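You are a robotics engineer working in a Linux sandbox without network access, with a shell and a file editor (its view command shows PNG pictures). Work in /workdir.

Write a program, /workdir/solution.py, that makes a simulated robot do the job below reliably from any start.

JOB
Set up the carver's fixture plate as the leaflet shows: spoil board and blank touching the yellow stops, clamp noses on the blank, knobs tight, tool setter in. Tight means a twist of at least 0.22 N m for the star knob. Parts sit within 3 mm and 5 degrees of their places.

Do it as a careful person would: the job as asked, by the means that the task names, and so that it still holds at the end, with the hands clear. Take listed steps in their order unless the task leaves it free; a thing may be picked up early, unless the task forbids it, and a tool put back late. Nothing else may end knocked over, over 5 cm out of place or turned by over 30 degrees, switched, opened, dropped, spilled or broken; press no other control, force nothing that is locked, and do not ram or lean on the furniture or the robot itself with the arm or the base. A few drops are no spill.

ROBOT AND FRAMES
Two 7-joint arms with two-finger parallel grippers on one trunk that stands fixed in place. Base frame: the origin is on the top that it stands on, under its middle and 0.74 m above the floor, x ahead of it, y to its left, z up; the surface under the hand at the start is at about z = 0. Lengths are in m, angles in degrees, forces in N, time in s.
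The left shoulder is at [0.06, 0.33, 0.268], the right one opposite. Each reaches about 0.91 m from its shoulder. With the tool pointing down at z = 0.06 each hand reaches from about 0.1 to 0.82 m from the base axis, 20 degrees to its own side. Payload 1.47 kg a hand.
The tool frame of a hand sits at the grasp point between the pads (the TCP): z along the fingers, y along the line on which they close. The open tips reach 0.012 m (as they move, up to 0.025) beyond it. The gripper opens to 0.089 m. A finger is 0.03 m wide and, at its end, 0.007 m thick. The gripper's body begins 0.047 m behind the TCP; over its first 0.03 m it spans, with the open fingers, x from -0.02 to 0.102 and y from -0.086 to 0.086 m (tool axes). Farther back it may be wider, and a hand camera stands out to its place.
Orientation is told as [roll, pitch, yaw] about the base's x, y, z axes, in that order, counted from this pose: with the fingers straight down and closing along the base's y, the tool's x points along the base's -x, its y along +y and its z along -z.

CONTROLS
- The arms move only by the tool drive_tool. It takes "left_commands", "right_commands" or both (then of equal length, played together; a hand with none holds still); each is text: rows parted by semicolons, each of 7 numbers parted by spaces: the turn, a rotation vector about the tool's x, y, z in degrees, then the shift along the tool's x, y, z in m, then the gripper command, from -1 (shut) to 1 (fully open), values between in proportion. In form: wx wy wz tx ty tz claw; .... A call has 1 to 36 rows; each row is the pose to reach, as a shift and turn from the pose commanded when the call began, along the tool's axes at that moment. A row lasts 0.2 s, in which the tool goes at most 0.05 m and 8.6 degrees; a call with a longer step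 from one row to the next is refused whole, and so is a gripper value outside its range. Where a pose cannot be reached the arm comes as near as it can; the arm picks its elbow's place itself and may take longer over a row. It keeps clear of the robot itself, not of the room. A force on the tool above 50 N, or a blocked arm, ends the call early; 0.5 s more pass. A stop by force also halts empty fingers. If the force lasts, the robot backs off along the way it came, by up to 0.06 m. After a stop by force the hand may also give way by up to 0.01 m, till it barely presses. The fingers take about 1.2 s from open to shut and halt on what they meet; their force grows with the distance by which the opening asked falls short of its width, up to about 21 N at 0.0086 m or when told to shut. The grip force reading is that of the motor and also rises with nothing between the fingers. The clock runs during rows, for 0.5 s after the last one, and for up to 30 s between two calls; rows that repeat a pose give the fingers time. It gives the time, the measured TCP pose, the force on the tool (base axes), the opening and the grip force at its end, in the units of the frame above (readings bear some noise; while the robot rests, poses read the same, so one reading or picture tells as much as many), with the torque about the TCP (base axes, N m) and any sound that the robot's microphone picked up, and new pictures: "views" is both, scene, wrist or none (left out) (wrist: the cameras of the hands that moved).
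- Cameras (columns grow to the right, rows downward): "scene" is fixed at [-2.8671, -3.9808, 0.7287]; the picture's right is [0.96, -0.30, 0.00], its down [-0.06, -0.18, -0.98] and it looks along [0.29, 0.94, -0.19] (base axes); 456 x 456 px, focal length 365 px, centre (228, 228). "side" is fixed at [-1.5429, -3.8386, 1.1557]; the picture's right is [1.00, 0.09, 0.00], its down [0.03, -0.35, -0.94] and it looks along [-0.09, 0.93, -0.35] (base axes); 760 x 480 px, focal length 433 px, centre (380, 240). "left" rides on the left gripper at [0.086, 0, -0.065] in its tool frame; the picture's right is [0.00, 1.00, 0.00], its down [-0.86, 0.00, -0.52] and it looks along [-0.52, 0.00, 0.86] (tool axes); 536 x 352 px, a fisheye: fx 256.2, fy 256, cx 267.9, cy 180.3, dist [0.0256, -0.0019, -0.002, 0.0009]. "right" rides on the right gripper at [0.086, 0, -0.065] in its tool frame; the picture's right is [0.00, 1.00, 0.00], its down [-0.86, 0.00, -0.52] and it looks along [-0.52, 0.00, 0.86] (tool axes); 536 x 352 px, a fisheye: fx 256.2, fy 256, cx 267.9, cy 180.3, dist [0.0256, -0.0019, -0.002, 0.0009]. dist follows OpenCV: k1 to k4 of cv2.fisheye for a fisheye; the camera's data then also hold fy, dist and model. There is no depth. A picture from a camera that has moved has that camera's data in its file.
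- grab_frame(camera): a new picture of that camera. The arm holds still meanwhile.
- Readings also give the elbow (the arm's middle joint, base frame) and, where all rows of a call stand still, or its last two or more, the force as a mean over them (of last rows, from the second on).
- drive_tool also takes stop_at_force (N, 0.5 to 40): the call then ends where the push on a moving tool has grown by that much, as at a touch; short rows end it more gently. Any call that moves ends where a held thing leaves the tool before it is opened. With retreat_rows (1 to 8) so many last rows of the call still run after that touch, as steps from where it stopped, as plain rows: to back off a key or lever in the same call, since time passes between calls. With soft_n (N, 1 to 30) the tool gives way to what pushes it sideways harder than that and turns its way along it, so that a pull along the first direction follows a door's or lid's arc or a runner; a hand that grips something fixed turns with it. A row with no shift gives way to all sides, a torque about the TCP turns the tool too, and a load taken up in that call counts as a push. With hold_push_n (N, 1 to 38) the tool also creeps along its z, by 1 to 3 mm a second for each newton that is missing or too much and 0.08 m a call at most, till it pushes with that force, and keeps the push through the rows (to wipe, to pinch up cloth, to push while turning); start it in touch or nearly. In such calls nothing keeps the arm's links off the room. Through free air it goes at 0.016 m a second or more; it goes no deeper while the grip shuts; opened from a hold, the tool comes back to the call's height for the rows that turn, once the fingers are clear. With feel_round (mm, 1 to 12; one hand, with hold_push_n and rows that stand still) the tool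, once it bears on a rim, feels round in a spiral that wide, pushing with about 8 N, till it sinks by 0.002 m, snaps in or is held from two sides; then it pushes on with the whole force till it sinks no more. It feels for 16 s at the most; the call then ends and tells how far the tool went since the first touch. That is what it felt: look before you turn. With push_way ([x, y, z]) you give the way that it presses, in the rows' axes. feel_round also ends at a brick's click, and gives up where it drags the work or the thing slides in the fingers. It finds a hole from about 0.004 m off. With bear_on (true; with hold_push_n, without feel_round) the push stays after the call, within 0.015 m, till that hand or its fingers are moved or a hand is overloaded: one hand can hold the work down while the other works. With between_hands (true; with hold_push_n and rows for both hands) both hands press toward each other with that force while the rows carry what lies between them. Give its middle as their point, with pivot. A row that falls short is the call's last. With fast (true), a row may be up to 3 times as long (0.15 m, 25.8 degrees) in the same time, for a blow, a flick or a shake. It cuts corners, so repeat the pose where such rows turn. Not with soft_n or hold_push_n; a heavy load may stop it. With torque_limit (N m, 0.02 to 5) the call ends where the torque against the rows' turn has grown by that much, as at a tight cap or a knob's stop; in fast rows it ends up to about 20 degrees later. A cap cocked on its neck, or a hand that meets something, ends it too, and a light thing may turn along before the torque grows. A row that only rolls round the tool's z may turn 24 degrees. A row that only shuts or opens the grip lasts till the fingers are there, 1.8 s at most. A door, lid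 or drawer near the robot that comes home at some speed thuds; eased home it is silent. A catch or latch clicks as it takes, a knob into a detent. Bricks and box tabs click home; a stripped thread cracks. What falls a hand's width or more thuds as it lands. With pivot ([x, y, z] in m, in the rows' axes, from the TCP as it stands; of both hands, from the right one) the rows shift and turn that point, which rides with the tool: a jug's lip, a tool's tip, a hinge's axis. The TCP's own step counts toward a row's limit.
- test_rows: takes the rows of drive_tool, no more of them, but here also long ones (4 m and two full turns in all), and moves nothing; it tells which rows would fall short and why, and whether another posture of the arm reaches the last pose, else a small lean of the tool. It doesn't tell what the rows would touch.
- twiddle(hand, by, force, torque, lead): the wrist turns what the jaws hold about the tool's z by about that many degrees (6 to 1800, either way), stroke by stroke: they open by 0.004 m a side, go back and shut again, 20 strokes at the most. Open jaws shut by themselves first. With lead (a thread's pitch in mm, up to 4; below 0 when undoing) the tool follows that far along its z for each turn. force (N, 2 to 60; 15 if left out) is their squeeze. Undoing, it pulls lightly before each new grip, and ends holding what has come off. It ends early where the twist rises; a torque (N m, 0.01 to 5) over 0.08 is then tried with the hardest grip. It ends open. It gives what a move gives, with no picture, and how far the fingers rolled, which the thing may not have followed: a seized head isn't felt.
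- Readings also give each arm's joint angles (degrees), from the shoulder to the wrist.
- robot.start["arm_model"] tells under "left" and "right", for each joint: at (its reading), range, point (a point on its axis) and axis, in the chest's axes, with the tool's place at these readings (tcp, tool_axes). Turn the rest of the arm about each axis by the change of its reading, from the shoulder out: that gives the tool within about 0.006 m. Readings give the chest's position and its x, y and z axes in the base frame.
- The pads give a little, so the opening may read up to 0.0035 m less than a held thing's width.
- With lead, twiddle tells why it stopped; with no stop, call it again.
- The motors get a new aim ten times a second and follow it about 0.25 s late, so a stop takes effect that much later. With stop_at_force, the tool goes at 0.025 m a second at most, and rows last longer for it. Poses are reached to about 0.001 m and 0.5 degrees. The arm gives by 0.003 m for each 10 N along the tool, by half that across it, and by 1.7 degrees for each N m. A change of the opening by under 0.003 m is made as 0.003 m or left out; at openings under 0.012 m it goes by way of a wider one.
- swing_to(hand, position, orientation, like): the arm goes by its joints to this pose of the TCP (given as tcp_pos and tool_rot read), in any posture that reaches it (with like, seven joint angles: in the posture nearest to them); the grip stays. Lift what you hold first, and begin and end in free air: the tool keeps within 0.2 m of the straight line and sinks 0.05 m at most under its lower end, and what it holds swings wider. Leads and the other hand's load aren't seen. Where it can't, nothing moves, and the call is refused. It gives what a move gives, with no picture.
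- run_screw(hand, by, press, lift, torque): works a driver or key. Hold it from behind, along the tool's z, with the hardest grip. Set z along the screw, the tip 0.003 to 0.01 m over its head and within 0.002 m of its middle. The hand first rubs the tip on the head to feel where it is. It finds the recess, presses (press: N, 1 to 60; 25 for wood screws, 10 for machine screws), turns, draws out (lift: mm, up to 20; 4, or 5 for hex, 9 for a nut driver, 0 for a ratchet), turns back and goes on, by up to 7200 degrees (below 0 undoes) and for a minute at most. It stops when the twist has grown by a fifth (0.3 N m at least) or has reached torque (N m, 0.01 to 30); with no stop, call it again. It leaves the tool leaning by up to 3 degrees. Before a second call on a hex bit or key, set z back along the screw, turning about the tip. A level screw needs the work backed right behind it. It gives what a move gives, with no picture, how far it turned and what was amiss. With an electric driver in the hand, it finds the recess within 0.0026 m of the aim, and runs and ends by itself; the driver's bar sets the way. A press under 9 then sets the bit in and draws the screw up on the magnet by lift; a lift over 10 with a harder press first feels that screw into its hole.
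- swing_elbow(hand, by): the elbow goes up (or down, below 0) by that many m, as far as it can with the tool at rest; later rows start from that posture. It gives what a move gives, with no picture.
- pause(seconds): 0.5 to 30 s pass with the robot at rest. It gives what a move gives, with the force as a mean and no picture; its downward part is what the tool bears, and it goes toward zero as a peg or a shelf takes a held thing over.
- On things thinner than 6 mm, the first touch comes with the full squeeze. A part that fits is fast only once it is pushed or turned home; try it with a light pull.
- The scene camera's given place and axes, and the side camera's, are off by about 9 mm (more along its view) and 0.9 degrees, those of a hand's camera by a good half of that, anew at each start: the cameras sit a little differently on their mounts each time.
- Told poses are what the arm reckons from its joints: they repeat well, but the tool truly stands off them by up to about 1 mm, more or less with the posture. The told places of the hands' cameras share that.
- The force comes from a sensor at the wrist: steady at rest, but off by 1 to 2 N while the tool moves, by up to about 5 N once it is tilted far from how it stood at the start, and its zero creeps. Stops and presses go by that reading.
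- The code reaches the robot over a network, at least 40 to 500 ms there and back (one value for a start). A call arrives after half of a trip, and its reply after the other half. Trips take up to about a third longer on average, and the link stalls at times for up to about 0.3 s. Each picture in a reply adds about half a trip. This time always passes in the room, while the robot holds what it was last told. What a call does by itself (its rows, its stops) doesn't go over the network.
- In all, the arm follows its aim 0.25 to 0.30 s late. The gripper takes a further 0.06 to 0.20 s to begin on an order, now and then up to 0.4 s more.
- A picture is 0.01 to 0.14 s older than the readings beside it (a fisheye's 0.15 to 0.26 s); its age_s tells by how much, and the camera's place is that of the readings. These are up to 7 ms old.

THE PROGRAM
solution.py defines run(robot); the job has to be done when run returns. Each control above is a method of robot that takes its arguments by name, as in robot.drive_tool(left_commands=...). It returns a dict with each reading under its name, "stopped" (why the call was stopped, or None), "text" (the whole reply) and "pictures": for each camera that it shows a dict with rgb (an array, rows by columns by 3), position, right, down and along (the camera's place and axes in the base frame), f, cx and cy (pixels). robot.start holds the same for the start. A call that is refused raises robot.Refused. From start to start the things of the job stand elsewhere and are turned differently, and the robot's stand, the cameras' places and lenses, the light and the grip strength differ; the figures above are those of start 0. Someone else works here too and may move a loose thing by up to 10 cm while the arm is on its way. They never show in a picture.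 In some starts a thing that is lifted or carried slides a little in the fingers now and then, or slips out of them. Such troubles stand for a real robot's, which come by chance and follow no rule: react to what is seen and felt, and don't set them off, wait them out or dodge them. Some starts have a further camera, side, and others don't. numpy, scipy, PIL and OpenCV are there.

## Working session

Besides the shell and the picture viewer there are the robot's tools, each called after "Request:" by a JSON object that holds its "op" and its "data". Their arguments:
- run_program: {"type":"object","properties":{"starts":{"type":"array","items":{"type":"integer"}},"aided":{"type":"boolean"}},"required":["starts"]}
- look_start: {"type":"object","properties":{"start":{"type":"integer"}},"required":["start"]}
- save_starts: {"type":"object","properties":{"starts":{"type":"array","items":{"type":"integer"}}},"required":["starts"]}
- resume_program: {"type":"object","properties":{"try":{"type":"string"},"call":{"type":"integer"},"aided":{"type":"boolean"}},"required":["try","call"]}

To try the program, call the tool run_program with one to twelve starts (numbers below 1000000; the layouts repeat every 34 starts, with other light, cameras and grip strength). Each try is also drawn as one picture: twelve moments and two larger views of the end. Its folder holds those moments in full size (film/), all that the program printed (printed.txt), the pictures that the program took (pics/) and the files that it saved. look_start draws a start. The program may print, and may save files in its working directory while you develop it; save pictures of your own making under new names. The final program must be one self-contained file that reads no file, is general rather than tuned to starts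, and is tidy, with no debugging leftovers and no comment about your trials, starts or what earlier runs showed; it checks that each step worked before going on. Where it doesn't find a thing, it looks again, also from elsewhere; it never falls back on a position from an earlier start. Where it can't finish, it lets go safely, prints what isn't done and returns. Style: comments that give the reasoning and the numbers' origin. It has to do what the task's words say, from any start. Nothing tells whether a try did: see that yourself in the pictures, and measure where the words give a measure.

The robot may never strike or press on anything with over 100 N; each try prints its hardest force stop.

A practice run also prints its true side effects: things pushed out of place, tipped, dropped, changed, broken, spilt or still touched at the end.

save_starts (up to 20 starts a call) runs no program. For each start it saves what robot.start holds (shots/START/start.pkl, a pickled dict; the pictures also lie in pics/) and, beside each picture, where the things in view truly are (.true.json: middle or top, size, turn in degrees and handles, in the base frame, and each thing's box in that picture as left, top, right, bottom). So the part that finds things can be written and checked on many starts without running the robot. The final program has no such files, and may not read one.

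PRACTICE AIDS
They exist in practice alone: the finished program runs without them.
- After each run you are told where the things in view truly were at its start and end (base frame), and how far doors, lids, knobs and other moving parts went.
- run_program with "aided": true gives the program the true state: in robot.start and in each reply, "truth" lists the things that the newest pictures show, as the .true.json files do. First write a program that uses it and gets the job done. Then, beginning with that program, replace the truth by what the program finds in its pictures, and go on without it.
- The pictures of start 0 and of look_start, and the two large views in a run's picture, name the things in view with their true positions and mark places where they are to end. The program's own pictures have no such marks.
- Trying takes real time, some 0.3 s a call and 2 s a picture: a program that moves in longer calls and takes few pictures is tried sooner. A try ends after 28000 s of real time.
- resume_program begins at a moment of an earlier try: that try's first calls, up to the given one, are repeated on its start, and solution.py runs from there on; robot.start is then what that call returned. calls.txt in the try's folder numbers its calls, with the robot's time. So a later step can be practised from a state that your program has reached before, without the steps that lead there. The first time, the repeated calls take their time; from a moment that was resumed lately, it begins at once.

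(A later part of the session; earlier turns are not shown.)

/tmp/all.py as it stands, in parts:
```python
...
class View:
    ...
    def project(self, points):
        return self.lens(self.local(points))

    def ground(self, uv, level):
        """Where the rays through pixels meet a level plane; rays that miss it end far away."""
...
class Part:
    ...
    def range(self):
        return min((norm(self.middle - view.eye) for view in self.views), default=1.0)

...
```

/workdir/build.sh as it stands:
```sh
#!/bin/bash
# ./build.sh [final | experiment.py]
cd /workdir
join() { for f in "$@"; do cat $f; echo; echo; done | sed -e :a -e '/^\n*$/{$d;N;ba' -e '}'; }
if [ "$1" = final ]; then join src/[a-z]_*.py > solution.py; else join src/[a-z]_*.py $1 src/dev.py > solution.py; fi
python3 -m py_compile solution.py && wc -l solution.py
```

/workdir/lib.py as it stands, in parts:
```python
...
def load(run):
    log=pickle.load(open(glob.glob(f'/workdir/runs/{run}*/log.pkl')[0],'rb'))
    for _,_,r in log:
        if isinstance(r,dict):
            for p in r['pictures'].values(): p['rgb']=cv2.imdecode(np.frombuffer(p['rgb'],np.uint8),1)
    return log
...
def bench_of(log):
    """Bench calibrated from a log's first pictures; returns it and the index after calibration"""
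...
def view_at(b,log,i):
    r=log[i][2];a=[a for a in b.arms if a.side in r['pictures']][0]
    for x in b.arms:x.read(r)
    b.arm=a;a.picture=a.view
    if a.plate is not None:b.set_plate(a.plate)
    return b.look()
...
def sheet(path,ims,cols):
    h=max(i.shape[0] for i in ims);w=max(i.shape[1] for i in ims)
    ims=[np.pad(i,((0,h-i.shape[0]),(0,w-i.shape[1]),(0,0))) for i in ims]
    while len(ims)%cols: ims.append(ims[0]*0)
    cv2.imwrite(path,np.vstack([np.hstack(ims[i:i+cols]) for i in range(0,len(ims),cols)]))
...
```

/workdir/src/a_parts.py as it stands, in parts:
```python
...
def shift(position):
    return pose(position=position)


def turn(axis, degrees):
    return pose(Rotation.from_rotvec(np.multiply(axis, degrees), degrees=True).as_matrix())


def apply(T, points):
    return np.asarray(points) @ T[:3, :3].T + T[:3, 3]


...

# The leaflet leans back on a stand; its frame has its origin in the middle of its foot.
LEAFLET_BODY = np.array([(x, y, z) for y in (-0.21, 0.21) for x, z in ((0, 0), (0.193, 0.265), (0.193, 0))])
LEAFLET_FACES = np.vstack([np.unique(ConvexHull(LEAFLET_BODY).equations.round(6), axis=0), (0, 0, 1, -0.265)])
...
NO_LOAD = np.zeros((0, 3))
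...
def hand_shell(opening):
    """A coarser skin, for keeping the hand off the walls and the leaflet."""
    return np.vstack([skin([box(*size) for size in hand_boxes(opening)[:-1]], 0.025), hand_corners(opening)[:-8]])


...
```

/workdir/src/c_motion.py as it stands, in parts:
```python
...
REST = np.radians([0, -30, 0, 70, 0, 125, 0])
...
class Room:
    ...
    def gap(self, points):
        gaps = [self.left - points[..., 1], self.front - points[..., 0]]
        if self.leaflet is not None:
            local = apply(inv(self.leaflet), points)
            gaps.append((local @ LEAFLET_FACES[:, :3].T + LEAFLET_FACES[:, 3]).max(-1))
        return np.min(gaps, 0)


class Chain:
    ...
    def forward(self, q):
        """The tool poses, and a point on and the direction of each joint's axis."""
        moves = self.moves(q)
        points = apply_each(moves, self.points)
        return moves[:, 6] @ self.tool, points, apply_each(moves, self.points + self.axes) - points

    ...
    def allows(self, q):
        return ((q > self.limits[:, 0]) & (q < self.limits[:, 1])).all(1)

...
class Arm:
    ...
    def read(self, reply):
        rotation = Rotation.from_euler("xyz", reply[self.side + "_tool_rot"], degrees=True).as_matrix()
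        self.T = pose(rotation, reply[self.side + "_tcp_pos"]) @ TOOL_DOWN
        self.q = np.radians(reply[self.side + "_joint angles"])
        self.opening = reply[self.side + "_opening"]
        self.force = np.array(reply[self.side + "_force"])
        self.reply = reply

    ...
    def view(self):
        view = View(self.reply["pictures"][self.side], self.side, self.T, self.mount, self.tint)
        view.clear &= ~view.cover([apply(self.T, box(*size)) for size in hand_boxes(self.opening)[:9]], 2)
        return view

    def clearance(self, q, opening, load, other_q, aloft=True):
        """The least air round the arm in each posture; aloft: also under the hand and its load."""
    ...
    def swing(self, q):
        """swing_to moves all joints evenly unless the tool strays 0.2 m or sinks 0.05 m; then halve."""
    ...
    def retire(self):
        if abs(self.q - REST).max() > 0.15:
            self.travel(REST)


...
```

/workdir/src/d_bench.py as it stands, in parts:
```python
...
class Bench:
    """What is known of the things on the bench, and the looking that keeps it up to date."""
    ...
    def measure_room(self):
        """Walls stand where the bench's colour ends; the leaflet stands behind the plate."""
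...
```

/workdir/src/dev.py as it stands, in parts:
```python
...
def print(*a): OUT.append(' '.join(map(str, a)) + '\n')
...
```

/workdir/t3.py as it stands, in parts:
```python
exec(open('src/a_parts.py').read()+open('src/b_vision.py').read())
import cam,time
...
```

```bash
cd /workdir; cat src/b_vision.py
```

```text
# --------------------------------------------------------------------------------------- seeing

def sample(image, uv):
    uv = uv.astype(np.float32)
    flat = uv.reshape(len(uv), -1, 2)
    out = cv2.remap(image, flat[..., 0], flat[..., 1], cv2.INTER_LINEAR, borderMode=cv2.BORDER_REPLICATE)
    return out.reshape(uv.shape[:-1] + image.shape[2:])


def chroma(rgb):
    """Log ratios red/green and green/blue, which shade leaves alone, and log brightness."""
    log = np.log(cv2.GaussianBlur(rgb.astype(np.float32), (0, 0), 0.8) + 3)
    return log[..., 0] - log[..., 1], log[..., 1] - log[..., 2], log[..., 1]


def bench_tint(rgb):
    """The bench's colour ratios in a wide view, which cancel the camera's colour cast.

    Nearly all of such a view is grey or the yellower bench, so the two are split on green/blue.
    """
    a, b, light = chroma(rgb)
    pale = (abs(a - 0.1) < 0.3) & (abs(b - 0.12) < 0.33) & (light > np.log(60))
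    a, b = a[pale], b[pale]
    split = np.percentile(b, [5, 95]).mean()
    for _ in range(6):
        split = (np.median(b[b > split]) + np.median(b[b <= split])) / 2
    return np.median(a[b > split]), np.median(b[b > split])


class View:
    """A hand camera's picture, with the pose of the tool that it rode on."""

    def __init__(self, picture, side, tool, mount, tint):
        self.rgb = np.asarray(picture["rgb"])
        self.focal = np.array([picture["f"], picture.get("fy", picture["f"])])
        self.centre = np.array([picture["cx"], picture["cy"]])
        self.dist = np.asarray(picture["dist"])
        self.side, self.tool = side, tool
        self.set_mount(mount)
        a, b, self.light = chroma(self.rgb)
        self.a, self.b = a - tint[0], b - tint[1]
        # Blur mixes light linearly, so edges are located in gamma-free values.
        self.linear = cv2.GaussianBlur((self.rgb.astype(np.float32) / 255) ** 2.2, (0, 0), 0.5)
        # The lens draws a circle of about 280 px; outside it the picture is black.
        v, u = np.indices(self.a.shape)
        self.framed = np.hypot(u - self.centre[0], v - self.centre[1]) < 1.03 * self.focal[0]
        self.framed[:2] = self.framed[-2:] = self.framed[:, :2] = self.framed[:, -2:] = False
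        self.clear = self.framed.copy()
        self.on_bench = self.framed.copy()
        self.painted = {}
        self.masks = {}

    def set_mount(self, mount):
        self.T = self.tool @ mount
        self.eye = self.T[:3, 3]

    def local(self, points):
        return (np.asarray(points) - self.eye) @ self.T[:3, :3]

    def lens(self, local):
        r = np.hypot(local[..., 0], local[..., 1]) + 1e-12
        theta = np.minimum(np.arctan2(r, local[..., 2]), 1.6)
        bent = theta * np.polyval([*self.dist[::-1], 1], theta ** 2)
        return self.centre + self.focal * local[..., :2] * (bent / r)[..., None]

    def project(self, points):
        return self.lens(self.local(points))

    def ground(self, uv, level):
        """Where the rays through pixels meet a level plane; rays that miss it end far away."""
        d = (np.asarray(uv) - self.centre) / self.focal
        bent = theta = norm(d, axis=-1, keepdims=True) + 1e-12
        for _ in range(4):
            theta = bent / np.polyval([*self.dist[::-1], 1], theta ** 2)
        ray = np.concatenate([d / bent * np.sin(theta), np.cos(theta)], -1) @ self.T[:3, :3].T
        return self.eye + ray * (level - self.eye[2]) / np.minimum(ray[..., 2:], -1e-3)

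    def at(self, mask, uv):
        """A mask's values at pixels, False outside the picture."""
        u, v = np.round(uv[..., 0]).astype(int), np.round(uv[..., 1]).astype(int)
        inside = (u >= 0) & (u < mask.shape[1]) & (v >= 0) & (v < mask.shape[0])
        return inside & mask[v * inside, u * inside]

    def cover(self, bodies, grow=0):
        """The pixels that convex bodies (corners in the base frame) cover."""
        mask = np.zeros(self.a.shape, np.uint8)
        for corners in bodies:
            local = self.local(corners)
            if local[:, 2].max() < 0.005:
                continue
            local[:, 2] = np.maximum(local[:, 2], 0.005)
            rim = local[cv2.convexHull((local[:, :2] / local[:, 2:]).astype(np.float32), returnPoints=False)[:, 0]]
            # Straight edges bend in a fisheye, so each is drawn in pieces.
            t = np.linspace(0, 1, 2 + 60 // len(rim), endpoint=False)[:, None]
            rim = (rim[:, None] * (1 - t) + np.roll(rim, -1, 0)[:, None] * t).reshape(-1, 3)
            cv2.fillPoly(mask, [np.round(self.lens(rim) * 8).astype(np.int32)], 1, shift=3)
        return cv2.dilate(mask, disc(grow)) > 0

    def mask(self, shape):
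        """How much each pixel looks like the shape's colour, from 0 to 1.

        The limits lie between the parts' typical ratios against the bench: yellow (0.2, 1.4),
        red (1.3, -0.1), blue (-0.6, -0.8), green (-0.85, 0.35), wood (0.2, 0.1), any grey
        (-0.1, -0.25). They lean toward grey because glare pales the colours.
        """
        if shape not in self.masks:
            a, b = self.a, self.b
            if shape is STOP:
                m = ramp(b - 0.6 * np.maximum(a, 0), 0.3, 0.55) * ramp(a, -0.35, -0.2) * ramp(a, 0.7, 0.5)
            elif shape is POST:
                m = ramp(a - 0.8 * b, 0.35, 0.6) * ramp(a, 0.22, 0.38)
            elif shape is CLAMP:
                m = ramp(-a - b, 0.55, 0.8) * ramp(-b, 0.33, 0.45)
            elif shape is SETTER:
                m = ramp(b - a, 0.08, 0.28) * ramp(-a, 0.1, 0.24)
            elif shape is KNOB:
                m = self.knob_mask()
            else:
                m = ramp(a - 0.25 * b, 0.05, 0.11) * ramp(a, 0.5, 0.38) * ramp(b, 0.55, 0.42)
            self.masks[shape] = m.astype(np.float32)
        return self.masks[shape]

    def knob_mask(self):
        """A knob is colourless and darker than what lies round it; in glare only a little darker."""
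        small = cv2.resize(self.light, None, fx=0.25, fy=0.25, interpolation=cv2.INTER_AREA)
        around = cv2.morphologyEx(small, cv2.MORPH_CLOSE, np.ones((25, 25), np.uint8))
        darker = cv2.resize(around, self.light.shape[::-1]) - self.light
        grey = ramp(np.hypot(self.a + 0.09, self.b + 0.25), 0.26, 0.16)
        on_bench = ramp(darker, 0.12, 0.3) * ramp(-self.b, 0.09, 0.17) * self.on_bench
        return grey * np.maximum(ramp(darker, 0.55, 0.85), on_bench)

    def wood_kind(self, patch):
        """Against the bench round it, the blank is 0.0 yellower and 0.5 darker (log units),
        the spoil board 0.06 and 0.25, the block 0.19 and 0.05."""
        around = (cv2.dilate(patch.astype(np.uint8), disc(14)) > 0) & self.clear & (abs(self.a) < 0.06) & (abs(self.b) < 0.12)
        tone = np.median(self.b[patch])
        if around.sum() > 50:
            darker = np.percentile(self.light[around], 70) - np.median(self.light[patch])
            tone += 0.08 * (0.38 - darker) - np.median(self.b[around])
        return BLANK if tone < 0.028 else SPOIL if tone < 0.135 else BLOCK

    def edges(self, shape, uv, normal, search):
        """How far along each outward normal the shape's colour ends (px), and where it does."""
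        steps = np.arange(-search - 3, search + 3.1, 0.5)
        along = uv[:, None] + normal[:, None] * steps[:, None]
        profile = sample(self.mask(shape) if shape else -self.light / 0.6, along)
        total = np.cumsum(profile, 1)
        k = np.arange(6, len(steps) - 6)
        drop = (total[:, k - 1] - total[:, k - 5] - total[:, k + 4] + total[:, k]) / 4
        best = (drop - 0.15 * abs(steps[k]) / search).argmax(1)
        offset, found = steps[k][best], drop[np.arange(len(uv)), best] > 0.5
        # The true edge lies where the colour is half way from the inside's to the outside's.
        for _ in range(2):
            across = offset[:, None] + np.linspace(-2.5, 2.5, 11)
            colours = sample(self.linear, uv[:, None] + normal[:, None] * across[..., None])
            span = colours[:, :1] - colours[:, -1:]
            share = ((colours - colours[:, -1:]) * span).sum(2) / ((span ** 2).sum(2) + 1e-9)
            share = np.clip(share, 0, 1)
            offset = offset + np.clip(0.5 * (share.sum(1) - 0.5) - 2.5, -1, 1)
        return offset, found

    def outline(self, shape, T):
        """Points (part frame) on the visible outline, their pixels and their outward normals."""
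        local = [self.local(apply(T, piece)) for piece in shape.pieces]
        flat = [self.focal * p[:, :2] / np.maximum(p[:, 2:], 0.01) for p in local]
        hulls = [cv2.convexHull(p.astype(np.float32), returnPoints=False)[:, 0] for p in flat]
        rims = [p[hull] for p, hull in zip(flat, hulls)]
        sides = [np.roll(rim, -1, 0) - rim for rim in rims]
        points, ahead = [], []
        for n, (piece, hull) in enumerate(zip(shape.pieces, hulls)):
            ends = np.r_[0, np.cumsum(norm(sides[n], axis=1))]
            spots = np.arange(0.5, ends[-1], max(1.5, ends[-1] / 250))
            i = np.searchsorted(ends, spots) - 1
            t = ((spots - ends[i]) / (ends[i + 1] - ends[i]))[:, None]
            spot, free = rims[n][i] + t * sides[n][i], np.ones(len(i), bool)
            for m in set(range(len(rims))) - {n}:
                outward = unit(sides[m])[:, ::-1] * (1, -1)
                free &= ((spot[:, None] - rims[m]) * outward).sum(2).max(1) > 0.7
            start, end = piece[hull[i]], piece[np.roll(hull, -1)[i]]
            points.append((start + t * (end - start))[free])
            ahead.append((start + t * (end - start) + 0.0005 * unit(end - start))[free])
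        points = np.vstack(points)
        uv = self.project(apply(T, points))
        normal = unit(self.project(apply(T, np.vstack(ahead))) - uv)[:, ::-1] * (1, -1)
        seen = self.at(self.usable(shape), uv)
        return points[seen], uv[seen], normal[seen]

    def usable(self, shape):
        """Pixels that are neither hidden nor painted in the shape's colour."""
        return self.clear & ~self.painted[shape] if shape in self.painted else self.clear

    def silhouette(self, shape, T):
        """The shape's own colour as a small 0/1 picture, and that picture's top left pixel."""
        rims = [self.project(apply(T, piece)) for piece in shape.pieces]
        if shape.radius > 0.08:
            rims = [self.project(apply(T, shape.skin[::7]))]
        origin = np.floor(np.vstack(rims).min(0)).astype(int)
        size = np.ceil(np.vstack(rims).max(0)).astype(int) - origin + 1
        image = np.zeros(size[::-1], np.float32)
        sight = unit(self.eye - apply(T, shape.middle))
        marks = [self.project(apply(T, c)) for c, facing in shape.marks if sight @ T[:3, :3] @ facing > 0.15]
        for value, group in ((1, rims), (0, marks)):
            for rim in group:
                cv2.fillConvexPoly(image, cv2.convexHull(np.round((rim - origin) * 8).astype(np.int32)), value, shift=3)
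        return image, origin

    def agreement(self, shape, T):
        """Shares of the silhouette that are in plain sight, and of those that have the colour."""
        image, origin = self.silhouette(shape, T)
        uv = np.argwhere(image > 0)[:, ::-1] + origin
        uv = uv[self.at(self.usable(shape), uv)]
        return len(uv) / max(image.sum(), 1), self.mask(shape)[uv[:, 1], uv[:, 0]].mean() if len(uv) else 0.0


# How far a pose may stray from its first guess: shifts along, then turns (radians) about x, y, z.
RESTING = np.array([0.05, 0.05, 0.0003, 0.004, 0.004, 0.5])
ANYHOW = np.array([0.05, 0.05, 0.006, 0.3, 0.3, 0.5])


def fit(shape, guess, views, leeway=RESTING, axes=np.eye(3), searches=(8, 5, 3, 3)):
    """Move a pose until the shape's outline lies on the edges in the views.

    Returns the pose and its misfit: 0 if every outline point has an edge on it, 1 if none has
    one within 1.5 px. Blur fattens or thins a shape, so each view gets an outline width of its
    own; all but the last may also slip a little, as the arm's error differs with its posture.
    """
    T, state = guess, np.zeros(6 + 3 * len(views))
    pivot = apply(guess, shape.middle)
    prior = np.r_[leeway, [0.3, 0.4, 0.4] * (len(views) - 1), 0.3, 0.01, 0.01] ** -2.0
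    for search in (*searches, None):
        rows, gaps, total = [], [], 0
        for n, view in enumerate(views):
            points, uv, normal = view.outline(shape, T)
            if len(points) < 8:
                continue
            own = np.kron(np.eye(len(views))[n], np.c_[np.ones(len(uv)), normal])
            offset, found = view.edges(shape, uv + normal * (own @ state[6:])[:, None], normal, search or 3)
            total += len(points)
            world = apply(T, points)
            moves = [*axes.T, *(np.cross(axis, world - apply(T, shape.middle)) for axis in axes.T)]
            slopes = [((view.project(world + 1e-5 * move) - uv) * normal).sum(1) / 1e-5 for move in moves]
            rows.append(np.c_[np.transpose(slopes), own][found])
            gaps.append(offset[found])
        if not rows:
            return T, 1.0
        rows, gaps = np.vstack(rows), np.concatenate(gaps)
        if search is None:
            return T, 1 - np.maximum(1 - (gaps / 1.5) ** 2, 0).sum() / total
        step = np.zeros(len(state))
        for scale in (search, search / 2, search / 4, search / 5):
            # Neighbouring edge points err together, so each counts as if it were good to 1 px only.
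            weight = 1 / (1 + ((gaps - rows @ step) / scale) ** 2) ** 2
            step = np.linalg.solve(rows.T * weight @ rows + np.diag(prior), rows.T @ (weight * gaps) - prior * state)
        state += step
        T = (shift(pivot + axes @ state[:3]) @ pose(Rotation.from_rotvec(axes @ state[3:6]).as_matrix())
             @ shift(-pivot) @ guess)


def blobs(mask, least):
    """(pixels, middle) of each patch of a mask that is at least so large, the largest first."""
    count, labels, stats, middles = cv2.connectedComponentsWithStats(mask.astype(np.uint8))
    order = 1 + np.argsort(-stats[1:, cv2.CC_STAT_AREA])
    return [(labels == k, middles[k]) for k in order if stats[k, cv2.CC_STAT_AREA] >= least]


def guess_poses(view, shape, patch, levels):
    """The few resting poses that best account for a patch of colour, each with its rarity."""
    pixels = np.argwhere(patch)[:, ::-1]
    low, high, middle = pixels.min(0), pixels.max(0), pixels.mean(0)
    rim = int(1.3 * shape.radius * view.focal[0] / norm(view.ground(middle, max(levels)) - view.eye)) + 4
    # A covered pixel counts +1 if it belongs to the patch, -1 if it has another colour, 0 if hidden.
    evidence = np.where(patch, 1, np.minimum(2 * view.mask(shape) - 1, 0)) * view.usable(shape)
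    evidence = np.pad(evidence.astype(np.float32), rim)[low[1]:high[1] + 2 * rim + 1, low[0]:high[0] + 2 * rim + 1]
    scored = []
    for level, (turned, yaws, rarity) in itertools.product(levels, shape.rests):
        for yaw in yaws:
            rest = turn(Z, yaw) @ turned
            height = apply(shape.resting(rest, (0, 0), level), shape.middle)[2]
            image, origin = view.silhouette(shape, shape.resting(rest, view.ground(middle, height), level))
            if (np.array(image.shape) <= evidence.shape).all():
                _, score, _, corner = cv2.minMaxLoc(cv2.matchTemplate(evidence, image, cv2.TM_CCORR))
                spot = view.ground(middle + low - rim + corner - origin, height)
                scored.append((score * (1 - rarity), shape.resting(rest, spot, level), rarity + 0.1 * (level > min(levels))))
    scored.sort(key=lambda guess: -guess[0])
    guesses = []
    for score, T, rarity in scored:
        fresh = all(norm(rotation_between(T, other)) > 0.5 or abs(T[2, 3] - other[2, 3]) > 0.005 for other, _ in guesses)
        # The upright pose is always tried, as it is by far the likeliest.
        first_upright = T[2, 2] > 0.9 and not any(other[2, 2] > 0.9 for other, _ in guesses)
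        if score > 0 and (first_upright or (fresh and len(guesses) < 4 and score > 0.8 * scored[0][0])):
            guesses.append((T, rarity))
    return guesses


def hole_doubt(view, T):
    """A clamp's outline is nearly the same both ways round; the dark hole tells its nose end."""
    if abs(T[2, 2]) < 0.7:
        return 0.0
    face = lathe((0.002, 0.01 * (T[2, 2] > 0)))
    hole, other = (view.project(apply(T, face + sign * CLAMP_HOLE)) for sign in (1, -1))
    blue = view.light + np.log(view.mask(CLAMP) + 0.3)
    return 0.3 * ramp(sample(blue, hole).mean() - sample(blue, other).mean(), -0.1, 0.2)


class Part:
    """One thing on the bench, in the pose that best suits the views that show it.

    held: its pose in the tool frame while it is in a hand; place: its pose on the plate once fitted.
    """

    def __init__(self, shape, guesses, views):
        self.shape, self.held, self.place = shape, None, None
        self.settle(guesses, views)

    def settle(self, guesses, views):
        def tried(T, rarity, leeway):
            T, misfit = fit(self.shape, T, views, leeway)
            doubt = hole_doubt(views[-1], T) if self.shape is CLAMP else 0
            return misfit + rarity + doubt, misfit, T, rarity

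        results = sorted((tried(T, rarity, RESTING) for T, rarity in guesses), key=lambda result: result[0])
        self.guesses = [(T, rarity) for _, _, T, rarity in results]
        if results[0][1] > 0.25 and spread(views, apply(results[0][2], self.shape.middle)) > 25:
            # It may lean on something, which only views from different sides can tell.
            results += [tried(T, rarity + 0.13, ANYHOW) for T, rarity in self.guesses[:3]]
        _, self.misfit, self.T, _ = min(results, key=lambda result: result[0])
        self.views = views

    def take_in(self, sighting):
        """Weigh a new sighting together with the earlier views that bear it out."""
        earlier = [view for view in self.views if sighting.shown_in(view)]
        earlier.sort(key=lambda view: -norm(view.eye - sighting.middle))
        kept = self.guesses[:1] if earlier and self.shape is sighting.shape else []
        self.shape = sighting.shape
        self.settle(sighting.guesses + kept, earlier[-2:] + sighting.views)

    def shown_in(self, view):
        seen, coloured = view.agreement(self.shape, self.T)
        return seen > 0.6 and coloured > 0.55

    @property
    def middle(self):
        return apply(self.T, self.shape.middle)

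    @property
    def range(self):
        return min((norm(self.middle - view.eye) for view in self.views), default=1.0)

    @property
    def certain(self):
        """Seen from close by; anything but a plain upright pose also needs a second view."""
        return self.range < 0.27 and self.misfit < 0.45 and (self.lean < 3 or spread(self.views, self.middle) > 25)

    @property
    def lean(self):
        return angle(self.T[:3, 2], Z)

    @property
    def bodies(self):
        return [apply(self.T, piece) for piece in (*self.shape.pieces, *(corners for corners, _ in self.shape.marks))]


def spread(views, point):
    """The widest angle between the lines on which views see a point."""
    return max(angle(a.eye - point, b.eye - point) for a in views for b in views)


def sight_circle(view, plate, xy, radius, shape):
    """The pixel of the middle of a ring or hole on the plate, or None if its rim isn't all seen."""
    spokes = lathe((1, 0))
    centre = np.array([*xy, 0.0])
    for search in (5, 2):
        rim = centre + radius * spokes
        uv = view.project(apply(plate, rim))
        outward = view.project(apply(plate, rim + 0.001 * spokes)) - uv
        if not view.at(view.clear, uv).all():
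            return None
        offset, found = view.edges(shape, uv, unit(outward), search)
        grown = 0.001 * offset / norm(outward, axis=1)
        for limit in (0.003, 0.001, 0.0005):
            if found.sum() < 19:
                return None
            terms = np.c_[spokes[:, :2], np.ones(len(spokes))]
            change = np.linalg.lstsq(terms[found], grown[found], rcond=None)[0]
            found &= abs(grown - terms @ change) < limit
        centre[:2] += change[:2]
    return view.project(apply(plate, centre)) if found.sum() >= 19 and abs(change[2]) < 0.0012 else None


def find_plate(views):
    """A rough pose of the plate from its pattern of coloured rings, or None."""
    marks = [(shape, view.ground(middle, PLATE_TOP)[:2]) for view in views for shape in (STOP, POST, SETTER)
             for _, middle in blobs((view.mask(shape) > 0.5) & view.clear, 20)]
    if not marks:
        return None
    spots = np.array([spot for _, spot in marks])
    rings = np.array([xy for xy, _, _ in RINGS])
    alike = np.array([[shape is colour for shape, _ in marks] for _, _, colour in RINGS])
    best = (4.0, None)
    for (i, m), (j, n) in itertools.combinations(np.argwhere(alike), 2):
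        drawn, seen = rings[j] - rings[i], spots[n] - spots[m]
        if i == j or abs(norm(drawn) - norm(seen)) > 0.012:
            continue
        T = turn(Z, np.degrees(np.arctan2(seen[1], seen[0]) - np.arctan2(drawn[1], drawn[0])))
        T[:3, 3] = [*((spots[m] + spots[n] - T[:2, :2] @ (rings[i] + rings[j])) / 2), PLATE_TOP]
        gaps = norm((rings @ T[:2, :2].T + T[:2, 3])[:, None] - spots, axis=2) + ~alike
        score = np.maximum(1 - (gaps.min(1) / 0.015) ** 2, 0).sum()
        if score > best[0]:
            best = (score, T)
    return best[1]


def calibrate(views, plate):
    """The camera's true mount and the plate's pose, from views with the wrist turned in between.

    A mount error turns with the wrist while the plate stays put, which tells the two apart; the
    rings' known spacing gives the camera's height. Returns the mount, the plate and the rms (px).
    """
    def unpack(v):
        return (CAMERA_MOUNT @ pose(Rotation.from_rotvec(v[3:6]).as_matrix(), v[:3]),
                shift([v[6], v[7], 0]) @ plate @ turn(Z, np.degrees(v[8])))

    def gaps(v):
        mount, found = unpack(v)
        for view in views:
            view.set_mount(mount)
        errors = [view.project(apply(found, [*xy, 0])) - uv for view, xy, uv in sightings]
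        return np.r_[np.ravel(errors), v[:3] / 0.01, v[3:6] / 0.02]

    sightings, v = [], np.zeros(9)
    for view in views:
        rough = find_plate([view])
        if rough is not None:
            sightings += [(view, xy, uv) for xy, radius, shape in RINGS
                          if (uv := sight_circle(view, rough, xy, radius, shape)) is not None]
    for _ in range(3):
        if len(sightings) < 12:
            return None, None, np.inf
        result = least_squares(gaps, v, x_scale=0.001, loss="soft_l1", f_scale=0.4)
        v, errors = result.x, gaps(result.x)[:-6]
        sightings = [(view, xy, uv) for view in views for xy, radius, shape in CIRCLES
                     if (uv := sight_circle(view, unpack(v)[1], xy, radius, shape)) is not None]
    return *unpack(v), np.sqrt(np.mean(errors ** 2))


def plate_seen_from(view, plate, near):
    """The plate as this one view has it, best near a point: cancels the arm's posture error."""
    rows, gaps = [], []
    for xy, radius, shape in CIRCLES:
        uv = sight_circle(view, plate, xy, radius, shape)
        if uv is not None:
            spot = apply(plate, [*xy, 0])
            error = 0.2 + 4 * norm((spot - near)[:2])
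            rows.append((view.project(spot + 1e-4 * np.eye(3)) - view.project(spot)).T / 1e-4 / error)
            gaps.append((uv - view.project(spot)) / error)
    if len(rows) < 2:
        return plate
    rows, gaps = np.vstack(rows), np.concatenate(gaps)
    # The arm is told to within about 1 mm, and most of that is already in its own calibration.
    move = least_squares(lambda d: np.r_[rows @ d - gaps, d / (0.001, 0.001, 0.0005)], np.zeros(3),
                         x_scale=0.001, loss="soft_l1").x
    return shift(move) @ plate


def bench_share(views, points):
    """For points on the bench's level: how often they have its colour, and how often they are seen."""
    hits, seen = 0, 0
    for view in views:
        uv = view.project(points)
        visible = view.at(view.clear, uv)
        hits = hits + (visible & view.at((abs(view.a) < 0.11) & (abs(view.b) < 0.125), uv))
        seen = seen + visible
    return hits, seen


def bench_edge(views, start, direction, across):
    """How far from start the bench's colour reaches along a direction, over a strip across it."""
    steps = np.arange(0, 0.9, 0.005)
    points = start + steps[:, None, None] * direction + across[:, None] * np.cross(Z, direction)
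    hits, seen = bench_share(views, points)
    on_bench = np.flatnonzero(hits.sum(1) > 0.3 * seen.sum(1) + 3)
    if not len(on_bench) or seen[on_bench[-1] + 1:on_bench[-1] + 8].sum() < 20:
        return None
    return steps[on_bench[-1]]


def find_leaflet(views, plate):
    """The leaflet's pose: bench colour lies just outside its foot and lower sides, none inside."""
    foot, side = np.linspace(-0.205, 0.205, 30), np.linspace(0.005, 0.1, 10)
    slope = unit(LEAFLET_BODY[1] - LEAFLET_BODY[0])

    def border(inset):
        return np.vstack([np.outer(foot, Y) + inset * (slope if inset > 0 else X)]
                         + [np.outer(side, slope) + sign * (0.21 - inset) * Y for sign in (1, -1)])

    best = plate @ shift([0.19, 0, -PLATE_TOP])
    for inset, reach, swing, count in ((0.02, 0.14, 6, 15), (0.008, 0.024, 3, 9), (0.003, 0.006, 1, 7)):
        steps = np.linspace(-reach, reach, count)
        poses = [best @ shift([x, y, 0]) @ turn(Z, a) for x in steps for y in steps for a in np.linspace(-swing, swing, 5)]
        inside, outside = (np.array([apply(T, points) for T in poses]) for points in (border(inset), border(-inset)))
        scores = bench_share(views, outside)[0].sum(1) - 2 * bench_share(views, inside)[0].sum(1)
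        best = poses[scores.argmax()]
    return best
```

```bash
cd /workdir; cat > t19.py <<'E'
from lib import *
log=load(sys.argv[1]);b,pics=bench_of(log)
print('plate',b.plate[:3,3],'walls',b.room.left,b.room.front)
L=b.room.leaflet;print('leaflet mid',apply(L,[.0965,0,0]),np.degrees(np.arctan2(L[1,0],L[0,0])))
for i in range(int(sys.argv[2]),int(sys.argv[3])):
    n,kw,r=log[i]
    if n!='swing_to':continue
    a=[x for x in b.arms if x.side==kw['hand']][0]
    q0=np.radians(log[i-1][2][a.side+'_joint angles']);q1=np.radians(kw['like'])
    qs=np.linspace(q0,q1,11);T=a.chain.forward(qs)[0]
    c=a.clearance(qs,.089,NO_LOAD,REST)
    print(i,np.round(kw['like']))
    for t,cc in zip(T,c):
        sh=apply(t,hand_shell(.09));print('   ',t[:3,3].round(3),round(cc,3),'leaflet gap',b.room.gap(sh).min().round(3))
for i,(n,kw,r) in enumerate(log[:50]):
    if isinstance(r,dict):
        for t in r.get('truth',[]):
            if t['name']=='leaflet':print(i,t)
E
python3 t19.py 010_start13 40 43
```

```text
plate [ 0.3332 -0.1027  0.018 ] walls 0.49226597142962164 0.7482093869970389
leaflet mid [ 0.613  -0.1579  0.    ] -0.6392010720241086
40 [16. 19.  0. 82. -1. 79. 76.]
    [ 0.212 -0.506  0.218] 0.058 leaflet gap 0.321
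    [ 0.253 -0.507  0.244] 0.057 leaflet gap 0.304
    [ 0.297 -0.503  0.266] 0.056 leaflet gap 0.281
    [ 0.344 -0.492  0.284] 0.056 leaflet gap 0.254
    [ 0.392 -0.472  0.299] 0.055 leaflet gap 0.224
    [ 0.44  -0.444  0.309] 0.055 leaflet gap 0.191
    [ 0.486 -0.407  0.314] 0.054 leaflet gap 0.158
    [ 0.528 -0.36   0.316] 0.054 leaflet gap 0.125
    [ 0.564 -0.305  0.313] 0.054 leaflet gap 0.095
    [ 0.591 -0.243  0.306] 0.055 leaflet gap 0.069
    [ 0.609 -0.175  0.294] 0.055 leaflet gap 0.049
41 [ 48.  53.   1.  49.  -1.  78. 108.]
    [ 0.609 -0.174  0.294] 0.055 leaflet gap 0.049
    [ 0.614 -0.139  0.284] 0.049 leaflet gap 0.039
    [ 0.616 -0.102  0.273] 0.041 leaflet gap 0.031
    [ 0.616 -0.066  0.261] 0.035 leaflet gap 0.025
    [ 0.612 -0.028  0.249] 0.031 leaflet gap 0.021
    [0.605 0.009 0.235] 0.029 leaflet gap 0.019
    [0.595 0.046 0.221] 0.029 leaflet gap 0.019
    [0.582 0.082 0.206] 0.049 leaflet gap 0.039
    [0.566 0.118 0.19 ] 0.058 leaflet gap 0.055
    [0.546 0.152 0.174] 0.059 leaflet gap 0.061
    [0.524 0.185 0.158] 0.059 leaflet gap 0.07
42 [ 65.  16.  11. 109.  -4.  55. 138.]
    [0.584 0.11  0.247] 0.058 leaflet gap 0.065
    [0.551 0.133 0.239] 0.059 leaflet gap 0.088
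    [0.515 0.154 0.232] 0.059 leaflet gap 0.109
    [0.478 0.171 0.224] 0.06 leaflet gap 0.126
    [0.439 0.185 0.215] 0.061 leaflet gap 0.144
    [0.398 0.195 0.207] 0.061 leaflet gap 0.171
    [0.357 0.201 0.198] 0.062 leaflet gap 0.199
    [0.315 0.203 0.188] 0.063 leaflet gap 0.227
    [0.274 0.201 0.178] 0.063 leaflet gap 0.233
    [0.233 0.195 0.168] 0.064 leaflet gap 0.238
    [0.194 0.185 0.158] 0.039 leaflet gap 0.248
0 {'name': 'leaflet', 'centre': [0.609, -0.157, 0.133], 'size': [0.42, 0.193, 0.265], 'yaw': -91.0, 'tilt': 0, 'foot_top_z': [0.0, 0.265]}
1 {'name': 'leaflet', 'centre': [0.609, -0.157, 0.133], 'size': [0.42, 0.193, 0.265], 'yaw': -91.0, 'tilt': 0, 'foot_top_z': [0.0, 0.265]}
2 {'name': 'leaflet', 'centre': [0.609, -0.157, 0.133], 'size': [0.42, 0.193, 0.265], 'yaw': -91.0, 'tilt': 0, 'foot_top_z': [0.0, 0.265]}
3 {'name': 'leaflet', 'centre': [0.609, -0.157, 0.133], 'size': [0.42, 0.193, 0.265], 'yaw': -91.0, 'tilt': 0, 'foot_top_z': [0.0, 0.265]}
4 {'name': 'leaflet', 'centre': [0.609, -0.157, 0.133], 'size': [0.42, 0.193, 0.265], 'yaw': -91.0, 'tilt': 0, 'foot_top_z': [0.0, 0.265]}
5 {'name': 'leaflet', 'centre': [0.609, -0.157, 0.133], 'size': [0.42, 0.193, 0.265], 'yaw': -91.0, 'tilt': 0, 'foot_top_z': [0.0, 0.265]}
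6 {'name': 'leaflet', 'centre': [0.609, -0.157, 0.133], 'size': [0.42, 0.193, 0.265], 'yaw': -91.0, 'tilt': 0, 'foot_top_z': [0.0, 0.265]}
7 {'name': 'leaflet', 'centre': [0.609, -0.157, 0.133], 'size': [0.42, 0.193, 0.265], 'yaw': -91.0, 'tilt': 0, 'foot_top_z': [0.0, 0.265]}
8 {'name': 'leaflet', 'centre': [0.609, -0.157, 0.133], 'size': [0.42, 0.193, 0.265], 'yaw': -91.0, 'tilt': 0, 'foot_top_z': [0.0, 0.265]}
9 {'name': 'leaflet', 'centre': [0.609, -0.157, 0.133], 'size': [0.42, 0.193, 0.265], 'yaw': -91.0, 'tilt': 0, 'foot_top_z': [0.0, 0.265]}
10 {'name': 'leaflet', 'centre': [0.609, -0.157, 0.133], 'size': [0.42, 0.193, 0.265], 'yaw': -91.0, 'tilt': 0, 'foot_top_z': [0.0, 0.265]}
11 {'name': 'leaflet', 'centre': [0.609, -0.157, 0.133], 'size': [0.42, 0.193, 0.265], 'yaw': -91.0, 'tilt': 0, 'foot_top_z': [0.0, 0.265]}
14 {'name': 'leaflet', 'centre': [0.609, -0.157, 0.133], 'size': [0.42, 0.193, 0.265], 'yaw': -91.0, 'tilt': 0, 'foot_top_z': [0.0, 0.265]}
15 {'name': 'leaflet', 'centre': [0.609, -0.157, 0.133], 'size': [0.42, 0.193, 0.265], 'yaw': -91.0, 'tilt': 0, 'foot_top_z': [0.0, 0.265]}
16 {'name': 'leaflet', 'centre': [0.609, -0.157, 0.133], 'size': [0.42, 0.193, 0.265], 'yaw': -91.0, 'tilt': 0, 'foot_top_z': [0.0, 0.265]}
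17 {'name': 'leaflet', 'centre': [0.609, -0.157, 0.133], 'size': [0.42, 0.193, 0.265], 'yaw': -91.0, 'tilt': 0, 'foot_top_z': [0.0, 0.265]}
18 {'name': 'leaflet', 'centre': [0.609, -0.157, 0.133], 'size': [0.42, 0.193, 0.265], 'yaw': -91.0, 'tilt': 0, 'foot_top_z': [0.0, 0.265]}
19 {'name': 'leaflet', 'centre': [0.609, -0.157, 0.133], 'size': [0.42, 0.193, 0.265], 'yaw': -91.0, 'tilt': 0, 'foot_top_z': [0.0, 0.265]}
20 {'name': 'leaflet', 'centre': [0.609, -0.157, 0.133], 'size': [0.42, 0.193, 0.265], 'yaw': -91.0, 'tilt': 0, 'foot_top_z': [0.0, 0.265]}
21 {'name': 'leaflet', 'centre': [0.609, -0.157, 0.133], 'size': [0.42, 0.193, 0.265], 'yaw': -91.0, 'tilt': 0, 'foot_top_z': [0.0, 0.265]}
31 {'name': 'leaflet', 'centre': [0.609, -0.157, 0.133], 'size': [0.42, 0.193, 0.265], 'yaw': -91.0, 'tilt': 0, 'foot_top_z': [0.0, 0.265]}
32 {'name': 'leaflet', 'centre': [0.609, -0.157, 0.133], 'size': [0.42, 0.193, 0.265], 'yaw': -91.0, 'tilt': 0, 'foot_top_z': [0.0, 0.265]}
36 {'name': 'leaflet', 'centre': [0.609, -0.157, 0.133], 'size': [0.42, 0.193, 0.265], 'yaw': -91.0, 'tilt': 0, 'foot_top_z': [0.0, 0.265]}
37 {'name': 'leaflet', 'centre': [0.609, -0.157, 0.133], 'size': [0.42, 0.193, 0.265], 'yaw': -91.0, 'tilt': 0, 'foot_top_z': [0.0, 0.265]}
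40 {'name': 'leaflet', 'centre': [0.609, -0.157, 0.133], 'size': [0.42, 0.193, 0.265], 'yaw': -91.0, 'tilt': 0, 'foot_top_z': [0.0, 0.265]}
41 {'name': 'leaflet', 'centre': [0.546, 0.039, 0.135], 'size': [0.42, 0.193, 0.265], 'yaw': -85.0, 'tilt': 2, 'foot_top_z': [0.0, 0.271]}
42 {'name': 'leaflet', 'centre': [0.492, 0.101, 0.15], 'size': [0.42, 0.193, 0.265], 'yaw': -69.0, 'tilt': 12, 'foot_top_z': [-0.001, 0.3]}
49 {'name': 'leaflet', 'centre': [0.539, 0.117, 0.143], 'size': [0.42, 0.193, 0.265], 'yaw': -71.0, 'tilt': 3, 'foot_top_z': [0.0, 0.287]}
```

```bash
cd /workdir; cat > t20.py <<'E'
from lib import *
log=load('010_start13');b,pics=bench_of(log)
L=shift([0.609,-0.157,0])@turn(Z,-1)@shift([-.0965,0,0])
ims=[]
vs=b.overviews[:2]+[view_at(b,log,i) for i in (9,17,32,37)]
for v in vs:
    im=cv2.resize(v.rgb[...,::-1],None,fx=1.3,fy=1.3,interpolation=cv2.INTER_CUBIC)
    P=apply(L,LEAFLET_BODY)
    for i,j in ((0,1),(1,2),(2,0),(3,4),(4,5),(5,3),(0,3),(1,4),(2,5)):
        uv=v.project(np.linspace(P[i],P[j],60))
        for u in uv:cv2.circle(im,tuple(np.round((u+.5)*1.3-.5).astype(int)),1,(255,0,255),-1)
    ims.append(im)
sheet('v/a.png',ims,2)
E
python3 t20.py
```

```text
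(no output)
```

View /workdir/v/a.png

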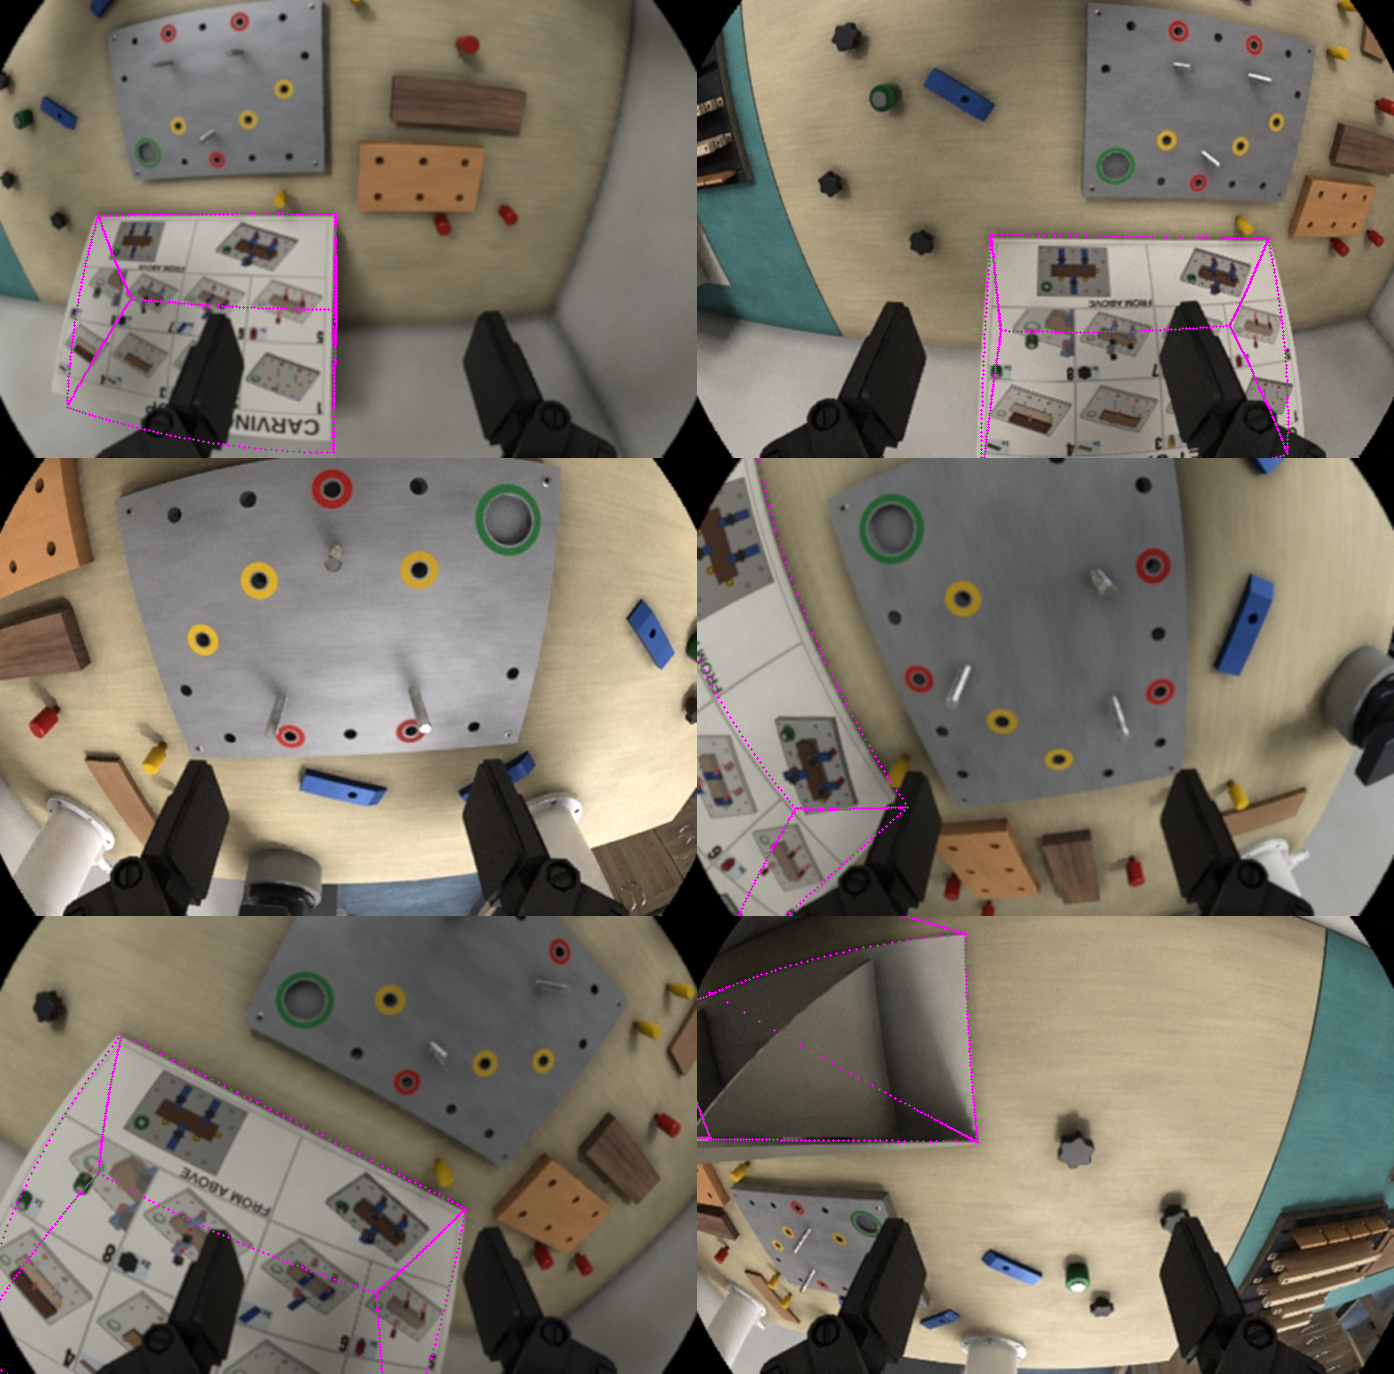

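```bash
cd /workdir; cat >> t20.py <<'E'
v=vs[0]
for uv in ((52,392),(332,440)):
    print(apply(inv(L),v.ground((np.array(uv)+.5)/1.3-.5,.265)))
B=np.array([(x, y, z) for y in (-0.21, 0.21) for x, z in ((0, 0), (0.142, 0.265), (0.193, 0))])
ims=[]
for v in [vs[0],vs[1],vs[4],vs[5]]:
    im=cv2.resize(v.rgb[...,::-1],None,fx=1.3,fy=1.3,interpolation=cv2.INTER_CUBIC)
    P=apply(L,B)
    for i,j in ((0,1),(1,2),(2,0),(3,4),(4,5),(5,3),(0,3),(1,4),(2,5)):
        uv=v.project(np.linspace(P[i],P[j],40))
        for u in uv:cv2.circle(im,tuple(np.round((u+.5)*1.3-.5).astype(int)),1,(255,0,255),-1)
    ims.append(im)
sheet('v/a.png',ims,2)
E
python3 t20.py; python3 - <<'E'
import glob,json,collections
c=collections.Counter()
for f in glob.glob('/workdir/shots/*/pics/*.true.json'):
    d=json.load(open(f))
    for t in (d if isinstance(d,list) else d.get('things',d.get('truth',[]))):
        if t['name']=='leaflet': c[tuple(t['size'])]+=1
print(c)
E
```

```text
[ 0.1545 -0.215   0.265 ]
[0.1518 0.2102 0.265 ]
Counter({(0.42, 0.193, 0.265): 80})
```

View /workdir/v/a.png

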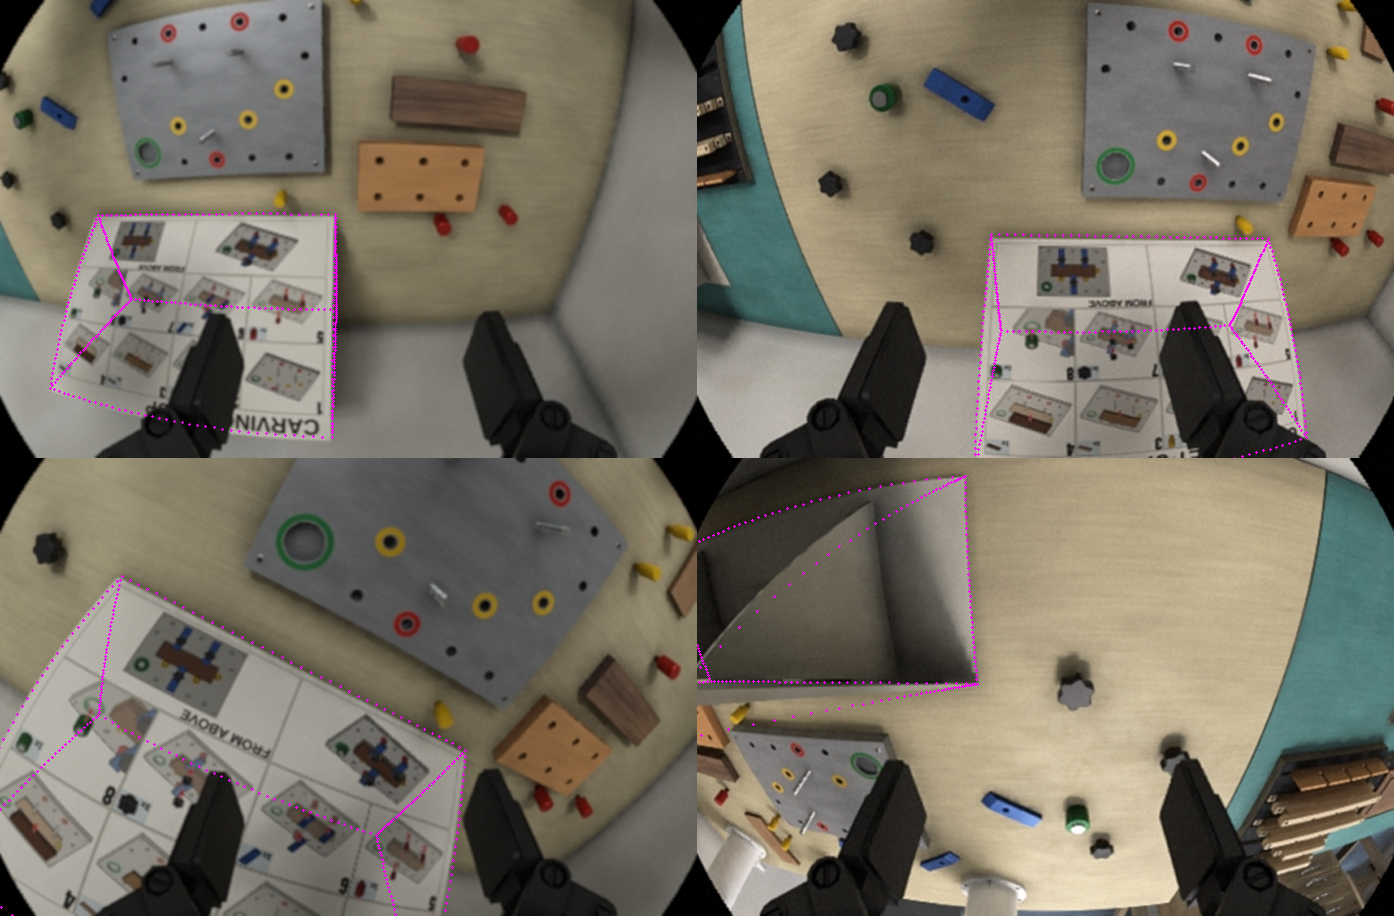

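```bash
cd /workdir; python3 - <<'E'
import re
p='src/a_parts.py';s=open(p).read()
s=s.replace("# The leaflet leans back on a stand; its frame has its origin in the middle of its foot.","# The leaflet leans back on a stand, at 60 degrees; its frame has its origin in the middle of its foot.")
s=s.replace("((0, 0), (0.193, 0.265), (0.193, 0))])","((0, 0), (0.15, 0.265), (0.193, 0))])")
open(p,'w').write(s)
E
cat > x_swing.py <<'E'
def run(robot):
    b=Bench(robot);b.overviews=[a.view() for a in b.arms];b.measure_room()
    left,right=b.arms
    left.retire();right.retire()
    rng=np.random.default_rng(1)
    a=right
    n=0
    while n<260:
        q=a.q+rng.normal(0,1,7)*np.radians([35,30,35,35,60,50,60])*rng.choice([.4,1])
        if not a.chain.allows(q[None])[0] or q[3]<np.radians(45):continue
        qs=np.linspace(a.q,q,25);T=a.chain.forward(qs)[0];path=T[:,:3,3]
        if a.clearance(qs[3:],.089,NO_LOAD,left.q).min()<.03 or path[-1,0]<0.1 or path[-1,2]>.75:continue
        if norm(path - np.linspace(path[0], path[-1], 25), axis=1).max() > 0.15 or path[:, 2].min() < path[[0, -1], 2].min() - 0.035:continue
        n+=1
        try:
            if a.swing(q):break
        except Trouble as t:pass
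E
./build.sh x_swing.py
```

```text
1989 solution.py
```

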